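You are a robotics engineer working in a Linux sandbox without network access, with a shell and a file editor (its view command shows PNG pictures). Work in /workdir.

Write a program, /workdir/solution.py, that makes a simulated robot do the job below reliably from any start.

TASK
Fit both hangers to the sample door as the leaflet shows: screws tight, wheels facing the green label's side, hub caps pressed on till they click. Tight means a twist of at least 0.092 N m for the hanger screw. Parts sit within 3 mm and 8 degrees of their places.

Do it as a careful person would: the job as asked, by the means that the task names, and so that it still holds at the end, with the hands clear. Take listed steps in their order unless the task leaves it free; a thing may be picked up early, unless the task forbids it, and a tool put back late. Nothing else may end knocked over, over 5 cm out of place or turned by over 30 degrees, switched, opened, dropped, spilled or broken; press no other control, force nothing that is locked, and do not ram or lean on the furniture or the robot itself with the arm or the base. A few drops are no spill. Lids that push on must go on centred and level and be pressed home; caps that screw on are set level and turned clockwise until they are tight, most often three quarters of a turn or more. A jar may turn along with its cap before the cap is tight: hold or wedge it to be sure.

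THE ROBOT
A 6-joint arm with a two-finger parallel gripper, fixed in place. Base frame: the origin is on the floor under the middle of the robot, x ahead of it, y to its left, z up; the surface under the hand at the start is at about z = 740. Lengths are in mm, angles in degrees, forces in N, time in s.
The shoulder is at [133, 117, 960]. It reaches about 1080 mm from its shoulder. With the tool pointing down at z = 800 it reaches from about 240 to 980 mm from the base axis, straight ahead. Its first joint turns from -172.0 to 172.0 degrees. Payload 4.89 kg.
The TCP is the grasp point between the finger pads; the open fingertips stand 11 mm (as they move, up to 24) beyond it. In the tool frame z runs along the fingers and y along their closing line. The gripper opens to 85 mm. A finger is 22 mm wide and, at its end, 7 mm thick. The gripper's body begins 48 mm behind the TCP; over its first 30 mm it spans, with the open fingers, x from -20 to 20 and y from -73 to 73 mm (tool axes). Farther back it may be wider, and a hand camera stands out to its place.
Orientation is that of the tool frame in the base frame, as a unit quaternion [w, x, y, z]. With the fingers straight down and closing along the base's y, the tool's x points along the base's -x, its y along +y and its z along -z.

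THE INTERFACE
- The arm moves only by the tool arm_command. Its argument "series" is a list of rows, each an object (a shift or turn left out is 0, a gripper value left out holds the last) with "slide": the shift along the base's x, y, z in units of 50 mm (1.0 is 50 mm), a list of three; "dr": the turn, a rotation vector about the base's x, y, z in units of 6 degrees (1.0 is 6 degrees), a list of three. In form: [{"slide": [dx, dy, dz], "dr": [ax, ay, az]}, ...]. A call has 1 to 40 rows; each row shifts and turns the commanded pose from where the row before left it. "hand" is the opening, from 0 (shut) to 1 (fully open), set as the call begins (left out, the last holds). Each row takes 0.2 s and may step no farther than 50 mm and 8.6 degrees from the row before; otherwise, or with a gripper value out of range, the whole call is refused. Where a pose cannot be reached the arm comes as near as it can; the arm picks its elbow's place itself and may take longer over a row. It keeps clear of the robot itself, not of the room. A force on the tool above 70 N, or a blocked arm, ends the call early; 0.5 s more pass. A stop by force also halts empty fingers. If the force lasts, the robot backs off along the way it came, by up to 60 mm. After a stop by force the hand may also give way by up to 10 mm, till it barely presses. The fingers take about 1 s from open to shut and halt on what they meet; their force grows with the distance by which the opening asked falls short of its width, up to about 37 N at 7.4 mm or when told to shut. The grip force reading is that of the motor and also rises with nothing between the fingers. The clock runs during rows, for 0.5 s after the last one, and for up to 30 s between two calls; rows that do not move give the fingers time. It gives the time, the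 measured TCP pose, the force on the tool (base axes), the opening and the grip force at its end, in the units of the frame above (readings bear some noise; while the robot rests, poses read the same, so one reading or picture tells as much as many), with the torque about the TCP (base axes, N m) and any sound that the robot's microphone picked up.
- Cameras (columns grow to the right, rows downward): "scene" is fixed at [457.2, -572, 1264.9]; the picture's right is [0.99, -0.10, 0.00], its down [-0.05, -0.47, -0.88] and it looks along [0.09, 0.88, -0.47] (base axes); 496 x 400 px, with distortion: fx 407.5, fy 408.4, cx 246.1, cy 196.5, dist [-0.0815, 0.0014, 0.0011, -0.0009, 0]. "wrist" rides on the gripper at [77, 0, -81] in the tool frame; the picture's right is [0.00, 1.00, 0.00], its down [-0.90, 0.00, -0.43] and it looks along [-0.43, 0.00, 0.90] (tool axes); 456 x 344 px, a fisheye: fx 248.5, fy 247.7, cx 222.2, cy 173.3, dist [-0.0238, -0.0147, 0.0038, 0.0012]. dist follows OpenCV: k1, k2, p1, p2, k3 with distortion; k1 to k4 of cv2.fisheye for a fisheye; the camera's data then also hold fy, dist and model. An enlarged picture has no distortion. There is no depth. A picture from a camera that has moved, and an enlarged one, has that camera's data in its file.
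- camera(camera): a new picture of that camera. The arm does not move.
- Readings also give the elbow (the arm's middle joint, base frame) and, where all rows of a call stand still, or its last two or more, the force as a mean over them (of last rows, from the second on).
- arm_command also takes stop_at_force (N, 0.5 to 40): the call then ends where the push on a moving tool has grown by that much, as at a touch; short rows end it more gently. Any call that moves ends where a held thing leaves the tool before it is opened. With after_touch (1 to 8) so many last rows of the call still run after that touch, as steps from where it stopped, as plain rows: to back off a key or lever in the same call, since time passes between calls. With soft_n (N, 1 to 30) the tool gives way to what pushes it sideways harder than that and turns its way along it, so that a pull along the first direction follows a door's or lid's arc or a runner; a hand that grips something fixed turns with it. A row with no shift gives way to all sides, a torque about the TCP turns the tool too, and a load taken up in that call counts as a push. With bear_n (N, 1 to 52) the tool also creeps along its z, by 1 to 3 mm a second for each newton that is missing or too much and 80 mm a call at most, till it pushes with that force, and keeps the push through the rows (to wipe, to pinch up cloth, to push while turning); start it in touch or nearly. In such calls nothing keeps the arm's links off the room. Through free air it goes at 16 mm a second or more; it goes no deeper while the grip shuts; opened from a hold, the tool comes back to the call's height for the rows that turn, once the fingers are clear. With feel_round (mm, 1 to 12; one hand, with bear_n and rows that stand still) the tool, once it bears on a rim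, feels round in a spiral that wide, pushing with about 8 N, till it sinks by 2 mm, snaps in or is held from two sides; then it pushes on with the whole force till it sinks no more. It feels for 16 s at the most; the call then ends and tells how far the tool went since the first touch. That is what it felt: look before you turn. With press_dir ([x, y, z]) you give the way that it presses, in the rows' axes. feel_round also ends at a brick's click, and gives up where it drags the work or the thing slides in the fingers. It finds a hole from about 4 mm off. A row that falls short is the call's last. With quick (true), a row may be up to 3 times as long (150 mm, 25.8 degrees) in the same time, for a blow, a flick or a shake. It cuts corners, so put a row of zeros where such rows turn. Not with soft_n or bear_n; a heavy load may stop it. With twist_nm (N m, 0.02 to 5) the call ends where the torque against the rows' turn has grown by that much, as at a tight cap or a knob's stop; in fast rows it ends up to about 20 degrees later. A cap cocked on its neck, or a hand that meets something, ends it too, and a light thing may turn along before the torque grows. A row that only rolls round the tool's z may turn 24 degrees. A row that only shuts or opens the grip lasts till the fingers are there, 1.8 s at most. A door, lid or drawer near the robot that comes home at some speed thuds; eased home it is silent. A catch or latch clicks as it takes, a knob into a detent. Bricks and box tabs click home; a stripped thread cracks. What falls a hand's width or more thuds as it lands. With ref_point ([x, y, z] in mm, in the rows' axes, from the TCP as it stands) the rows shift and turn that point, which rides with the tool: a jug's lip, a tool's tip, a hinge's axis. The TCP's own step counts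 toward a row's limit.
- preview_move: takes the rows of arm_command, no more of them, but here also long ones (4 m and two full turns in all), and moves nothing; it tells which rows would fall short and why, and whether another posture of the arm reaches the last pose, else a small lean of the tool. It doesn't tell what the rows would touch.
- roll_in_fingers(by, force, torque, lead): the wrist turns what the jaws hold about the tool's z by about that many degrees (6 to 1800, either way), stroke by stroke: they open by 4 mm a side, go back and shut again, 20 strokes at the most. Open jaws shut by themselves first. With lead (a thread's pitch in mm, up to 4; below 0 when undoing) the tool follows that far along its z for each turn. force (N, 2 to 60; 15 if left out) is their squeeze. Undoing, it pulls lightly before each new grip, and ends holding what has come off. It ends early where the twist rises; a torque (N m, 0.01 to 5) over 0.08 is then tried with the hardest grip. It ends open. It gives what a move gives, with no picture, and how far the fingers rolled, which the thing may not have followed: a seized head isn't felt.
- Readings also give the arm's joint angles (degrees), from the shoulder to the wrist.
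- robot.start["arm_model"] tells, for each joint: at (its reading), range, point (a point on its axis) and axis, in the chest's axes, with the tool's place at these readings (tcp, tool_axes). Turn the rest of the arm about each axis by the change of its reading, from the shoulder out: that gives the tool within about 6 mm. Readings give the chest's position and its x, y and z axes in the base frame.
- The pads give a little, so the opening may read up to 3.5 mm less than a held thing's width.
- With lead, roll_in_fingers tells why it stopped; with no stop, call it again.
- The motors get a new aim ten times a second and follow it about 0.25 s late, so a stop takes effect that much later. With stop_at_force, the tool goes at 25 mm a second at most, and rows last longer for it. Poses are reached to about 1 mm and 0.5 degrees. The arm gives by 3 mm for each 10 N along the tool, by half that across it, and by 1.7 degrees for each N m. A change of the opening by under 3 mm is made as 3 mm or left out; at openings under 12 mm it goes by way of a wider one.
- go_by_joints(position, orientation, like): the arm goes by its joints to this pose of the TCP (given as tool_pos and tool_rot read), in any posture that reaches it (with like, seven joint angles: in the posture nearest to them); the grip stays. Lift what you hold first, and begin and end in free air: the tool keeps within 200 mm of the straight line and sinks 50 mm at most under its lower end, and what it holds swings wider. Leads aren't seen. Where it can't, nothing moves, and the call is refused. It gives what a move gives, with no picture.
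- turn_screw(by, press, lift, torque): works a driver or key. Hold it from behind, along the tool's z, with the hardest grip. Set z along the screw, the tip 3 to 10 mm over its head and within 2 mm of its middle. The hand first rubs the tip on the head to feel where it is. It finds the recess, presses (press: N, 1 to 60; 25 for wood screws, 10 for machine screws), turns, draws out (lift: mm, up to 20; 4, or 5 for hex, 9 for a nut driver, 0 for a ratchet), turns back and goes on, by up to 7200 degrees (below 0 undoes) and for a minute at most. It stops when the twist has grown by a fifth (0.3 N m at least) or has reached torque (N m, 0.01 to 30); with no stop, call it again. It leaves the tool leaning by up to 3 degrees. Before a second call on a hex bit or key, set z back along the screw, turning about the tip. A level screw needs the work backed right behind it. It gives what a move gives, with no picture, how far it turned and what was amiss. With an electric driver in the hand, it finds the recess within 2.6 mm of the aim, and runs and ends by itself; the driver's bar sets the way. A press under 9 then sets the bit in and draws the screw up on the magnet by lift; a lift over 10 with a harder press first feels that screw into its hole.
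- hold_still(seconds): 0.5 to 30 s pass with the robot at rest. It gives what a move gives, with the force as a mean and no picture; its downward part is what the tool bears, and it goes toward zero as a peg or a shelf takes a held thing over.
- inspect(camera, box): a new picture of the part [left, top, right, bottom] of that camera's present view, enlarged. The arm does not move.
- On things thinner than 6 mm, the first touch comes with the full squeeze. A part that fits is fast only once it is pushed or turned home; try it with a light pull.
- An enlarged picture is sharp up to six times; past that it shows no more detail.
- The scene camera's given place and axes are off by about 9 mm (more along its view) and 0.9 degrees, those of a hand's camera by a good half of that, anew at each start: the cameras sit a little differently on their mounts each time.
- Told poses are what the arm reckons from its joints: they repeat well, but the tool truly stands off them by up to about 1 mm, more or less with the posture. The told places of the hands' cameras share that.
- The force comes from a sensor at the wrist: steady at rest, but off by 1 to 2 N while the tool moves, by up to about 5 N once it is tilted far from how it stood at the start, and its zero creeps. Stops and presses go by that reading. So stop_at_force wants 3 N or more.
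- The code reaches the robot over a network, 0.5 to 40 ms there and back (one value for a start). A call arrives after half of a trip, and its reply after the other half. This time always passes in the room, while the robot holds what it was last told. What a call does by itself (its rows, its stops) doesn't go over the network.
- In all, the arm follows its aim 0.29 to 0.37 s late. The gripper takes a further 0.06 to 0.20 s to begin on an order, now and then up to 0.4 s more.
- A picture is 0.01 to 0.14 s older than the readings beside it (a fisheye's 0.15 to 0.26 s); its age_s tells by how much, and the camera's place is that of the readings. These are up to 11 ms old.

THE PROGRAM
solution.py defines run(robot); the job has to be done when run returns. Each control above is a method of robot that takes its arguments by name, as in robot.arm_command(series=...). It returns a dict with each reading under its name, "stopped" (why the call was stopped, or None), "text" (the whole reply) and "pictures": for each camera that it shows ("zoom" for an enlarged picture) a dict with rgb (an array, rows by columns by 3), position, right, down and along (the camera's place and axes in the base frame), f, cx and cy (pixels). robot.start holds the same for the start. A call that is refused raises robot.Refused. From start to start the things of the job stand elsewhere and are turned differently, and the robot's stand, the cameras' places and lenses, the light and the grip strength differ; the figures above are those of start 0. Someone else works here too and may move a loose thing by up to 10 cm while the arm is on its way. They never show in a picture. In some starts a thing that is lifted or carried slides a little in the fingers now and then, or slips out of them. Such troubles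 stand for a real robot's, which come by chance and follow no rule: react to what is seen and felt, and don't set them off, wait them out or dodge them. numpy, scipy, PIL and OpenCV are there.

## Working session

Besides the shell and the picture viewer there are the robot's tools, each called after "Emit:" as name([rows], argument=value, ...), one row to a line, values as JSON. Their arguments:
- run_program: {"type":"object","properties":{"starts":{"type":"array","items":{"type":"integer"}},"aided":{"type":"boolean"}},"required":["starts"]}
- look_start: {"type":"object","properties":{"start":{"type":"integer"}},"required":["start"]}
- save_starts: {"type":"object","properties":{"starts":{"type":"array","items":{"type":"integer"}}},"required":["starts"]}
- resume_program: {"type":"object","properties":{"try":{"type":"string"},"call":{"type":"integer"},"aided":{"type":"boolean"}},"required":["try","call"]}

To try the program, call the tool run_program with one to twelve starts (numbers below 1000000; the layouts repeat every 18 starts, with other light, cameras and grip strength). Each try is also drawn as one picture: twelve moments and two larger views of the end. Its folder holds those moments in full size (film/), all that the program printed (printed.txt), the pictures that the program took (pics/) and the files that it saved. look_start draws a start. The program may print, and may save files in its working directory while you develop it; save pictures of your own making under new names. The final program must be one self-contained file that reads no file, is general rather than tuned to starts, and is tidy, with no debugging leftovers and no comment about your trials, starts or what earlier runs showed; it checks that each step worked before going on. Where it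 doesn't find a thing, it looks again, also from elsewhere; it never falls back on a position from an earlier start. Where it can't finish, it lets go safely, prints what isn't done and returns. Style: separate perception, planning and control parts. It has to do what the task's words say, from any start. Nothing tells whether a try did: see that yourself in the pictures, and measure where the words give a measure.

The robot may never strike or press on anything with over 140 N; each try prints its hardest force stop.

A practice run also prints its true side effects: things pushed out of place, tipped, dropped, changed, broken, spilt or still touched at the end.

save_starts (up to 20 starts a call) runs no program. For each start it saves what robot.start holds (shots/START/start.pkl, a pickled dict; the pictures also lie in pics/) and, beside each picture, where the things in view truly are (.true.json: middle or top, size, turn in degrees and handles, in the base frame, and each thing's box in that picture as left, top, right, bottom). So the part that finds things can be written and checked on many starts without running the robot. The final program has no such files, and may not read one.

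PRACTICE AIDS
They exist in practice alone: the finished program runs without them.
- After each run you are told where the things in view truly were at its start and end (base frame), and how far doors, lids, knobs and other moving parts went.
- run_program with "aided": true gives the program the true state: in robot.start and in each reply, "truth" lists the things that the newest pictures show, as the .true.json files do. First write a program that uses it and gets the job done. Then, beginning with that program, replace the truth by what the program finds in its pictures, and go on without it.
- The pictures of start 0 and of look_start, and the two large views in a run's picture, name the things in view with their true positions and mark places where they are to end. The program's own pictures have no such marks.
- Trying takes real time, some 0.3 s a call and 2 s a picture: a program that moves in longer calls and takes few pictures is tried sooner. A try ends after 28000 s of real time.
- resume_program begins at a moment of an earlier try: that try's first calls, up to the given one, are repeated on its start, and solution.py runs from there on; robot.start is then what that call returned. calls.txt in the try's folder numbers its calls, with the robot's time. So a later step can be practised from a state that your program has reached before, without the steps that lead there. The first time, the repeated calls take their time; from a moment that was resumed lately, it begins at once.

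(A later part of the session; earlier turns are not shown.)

View /workdir/runs/054_start112/film.png

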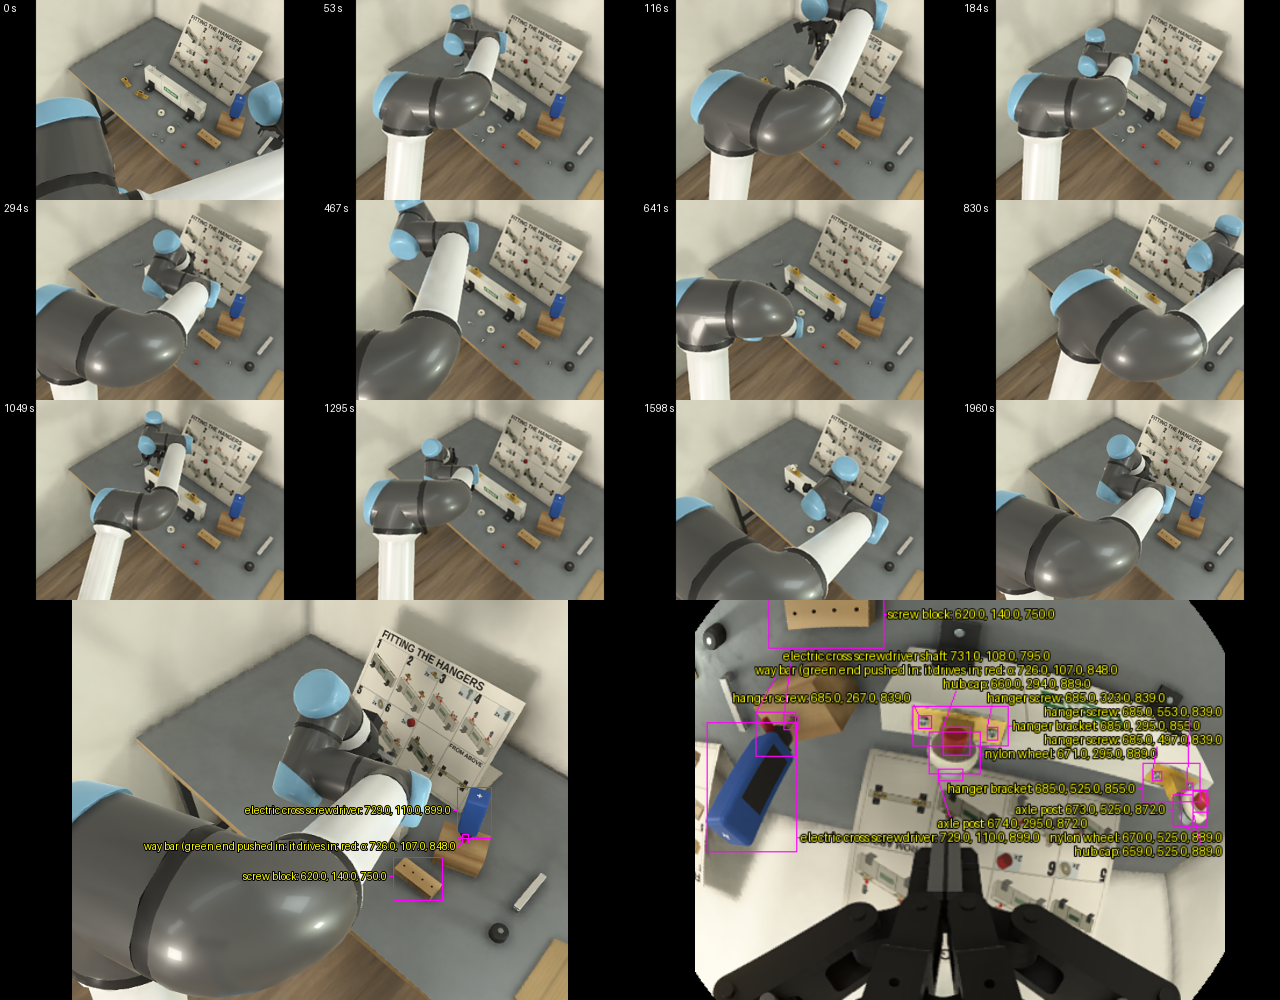

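```bash
cd /workdir && md5sum solution.py dev/final_v1.py && wc -l solution.py && python3 -m py_compile solution.py && echo compiled && grep -nE "open\(|pickle|truth|imwrite|\.save\(|np\.load" solution.py; for d in runs/054_start*; do echo "== $d"; cat $d/printed.txt; done
```

```text
a54e402dce492fd2089c794858495b32  solution.py
a54e402dce492fd2089c794858495b32  dev/final_v1.py
2386 solution.py
compiled
== runs/054_start102
Setback: a move was cut short.
Setback: a screw cannot be laid right.
Setback: a move was cut short.
Both hangers are fitted.
== runs/054_start103
Setback: a screw has been moved.
Both hangers are fitted.
== runs/054_start104
Setback: a bracket slipped.
Setback: a move was cut short.
Setback: the fingers missed a cap.
Both hangers are fitted.
== runs/054_start105
Setback: a move was cut short.
Both hangers are fitted.
== runs/054_start106
Setback: a move was cut short.
Both hangers are fitted.
== runs/054_start107
Both hangers are fitted.
== runs/054_start108
Setback: the fingers missed a bracket.
Setback: a bracket slipped.
Setback: a move was cut short.
Setback: a screw slipped.
Setback: a move was cut short.
Both hangers are fitted.
== runs/054_start109
Setback: a screw slid in the fingers.
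Setback: a move was cut short.
Setback: the fingers missed a screw.
Both hangers are fitted.
== runs/054_start110
Both hangers are fitted.
== runs/054_start111
Setback: a bracket slid in the fingers.
Setback: a move was cut short.
Both hangers are fitted.
== runs/054_start112
Setback: a move was cut short.
Setback: a move was cut short.
Setback: a move was cut short.
Setback: a move was cut short.
Setback: a move was cut short.
Setback: a move was cut short.
Both hangers are fitted.
== runs/054_start113
Setback: a move was cut short.
Both hangers are fitted.
```

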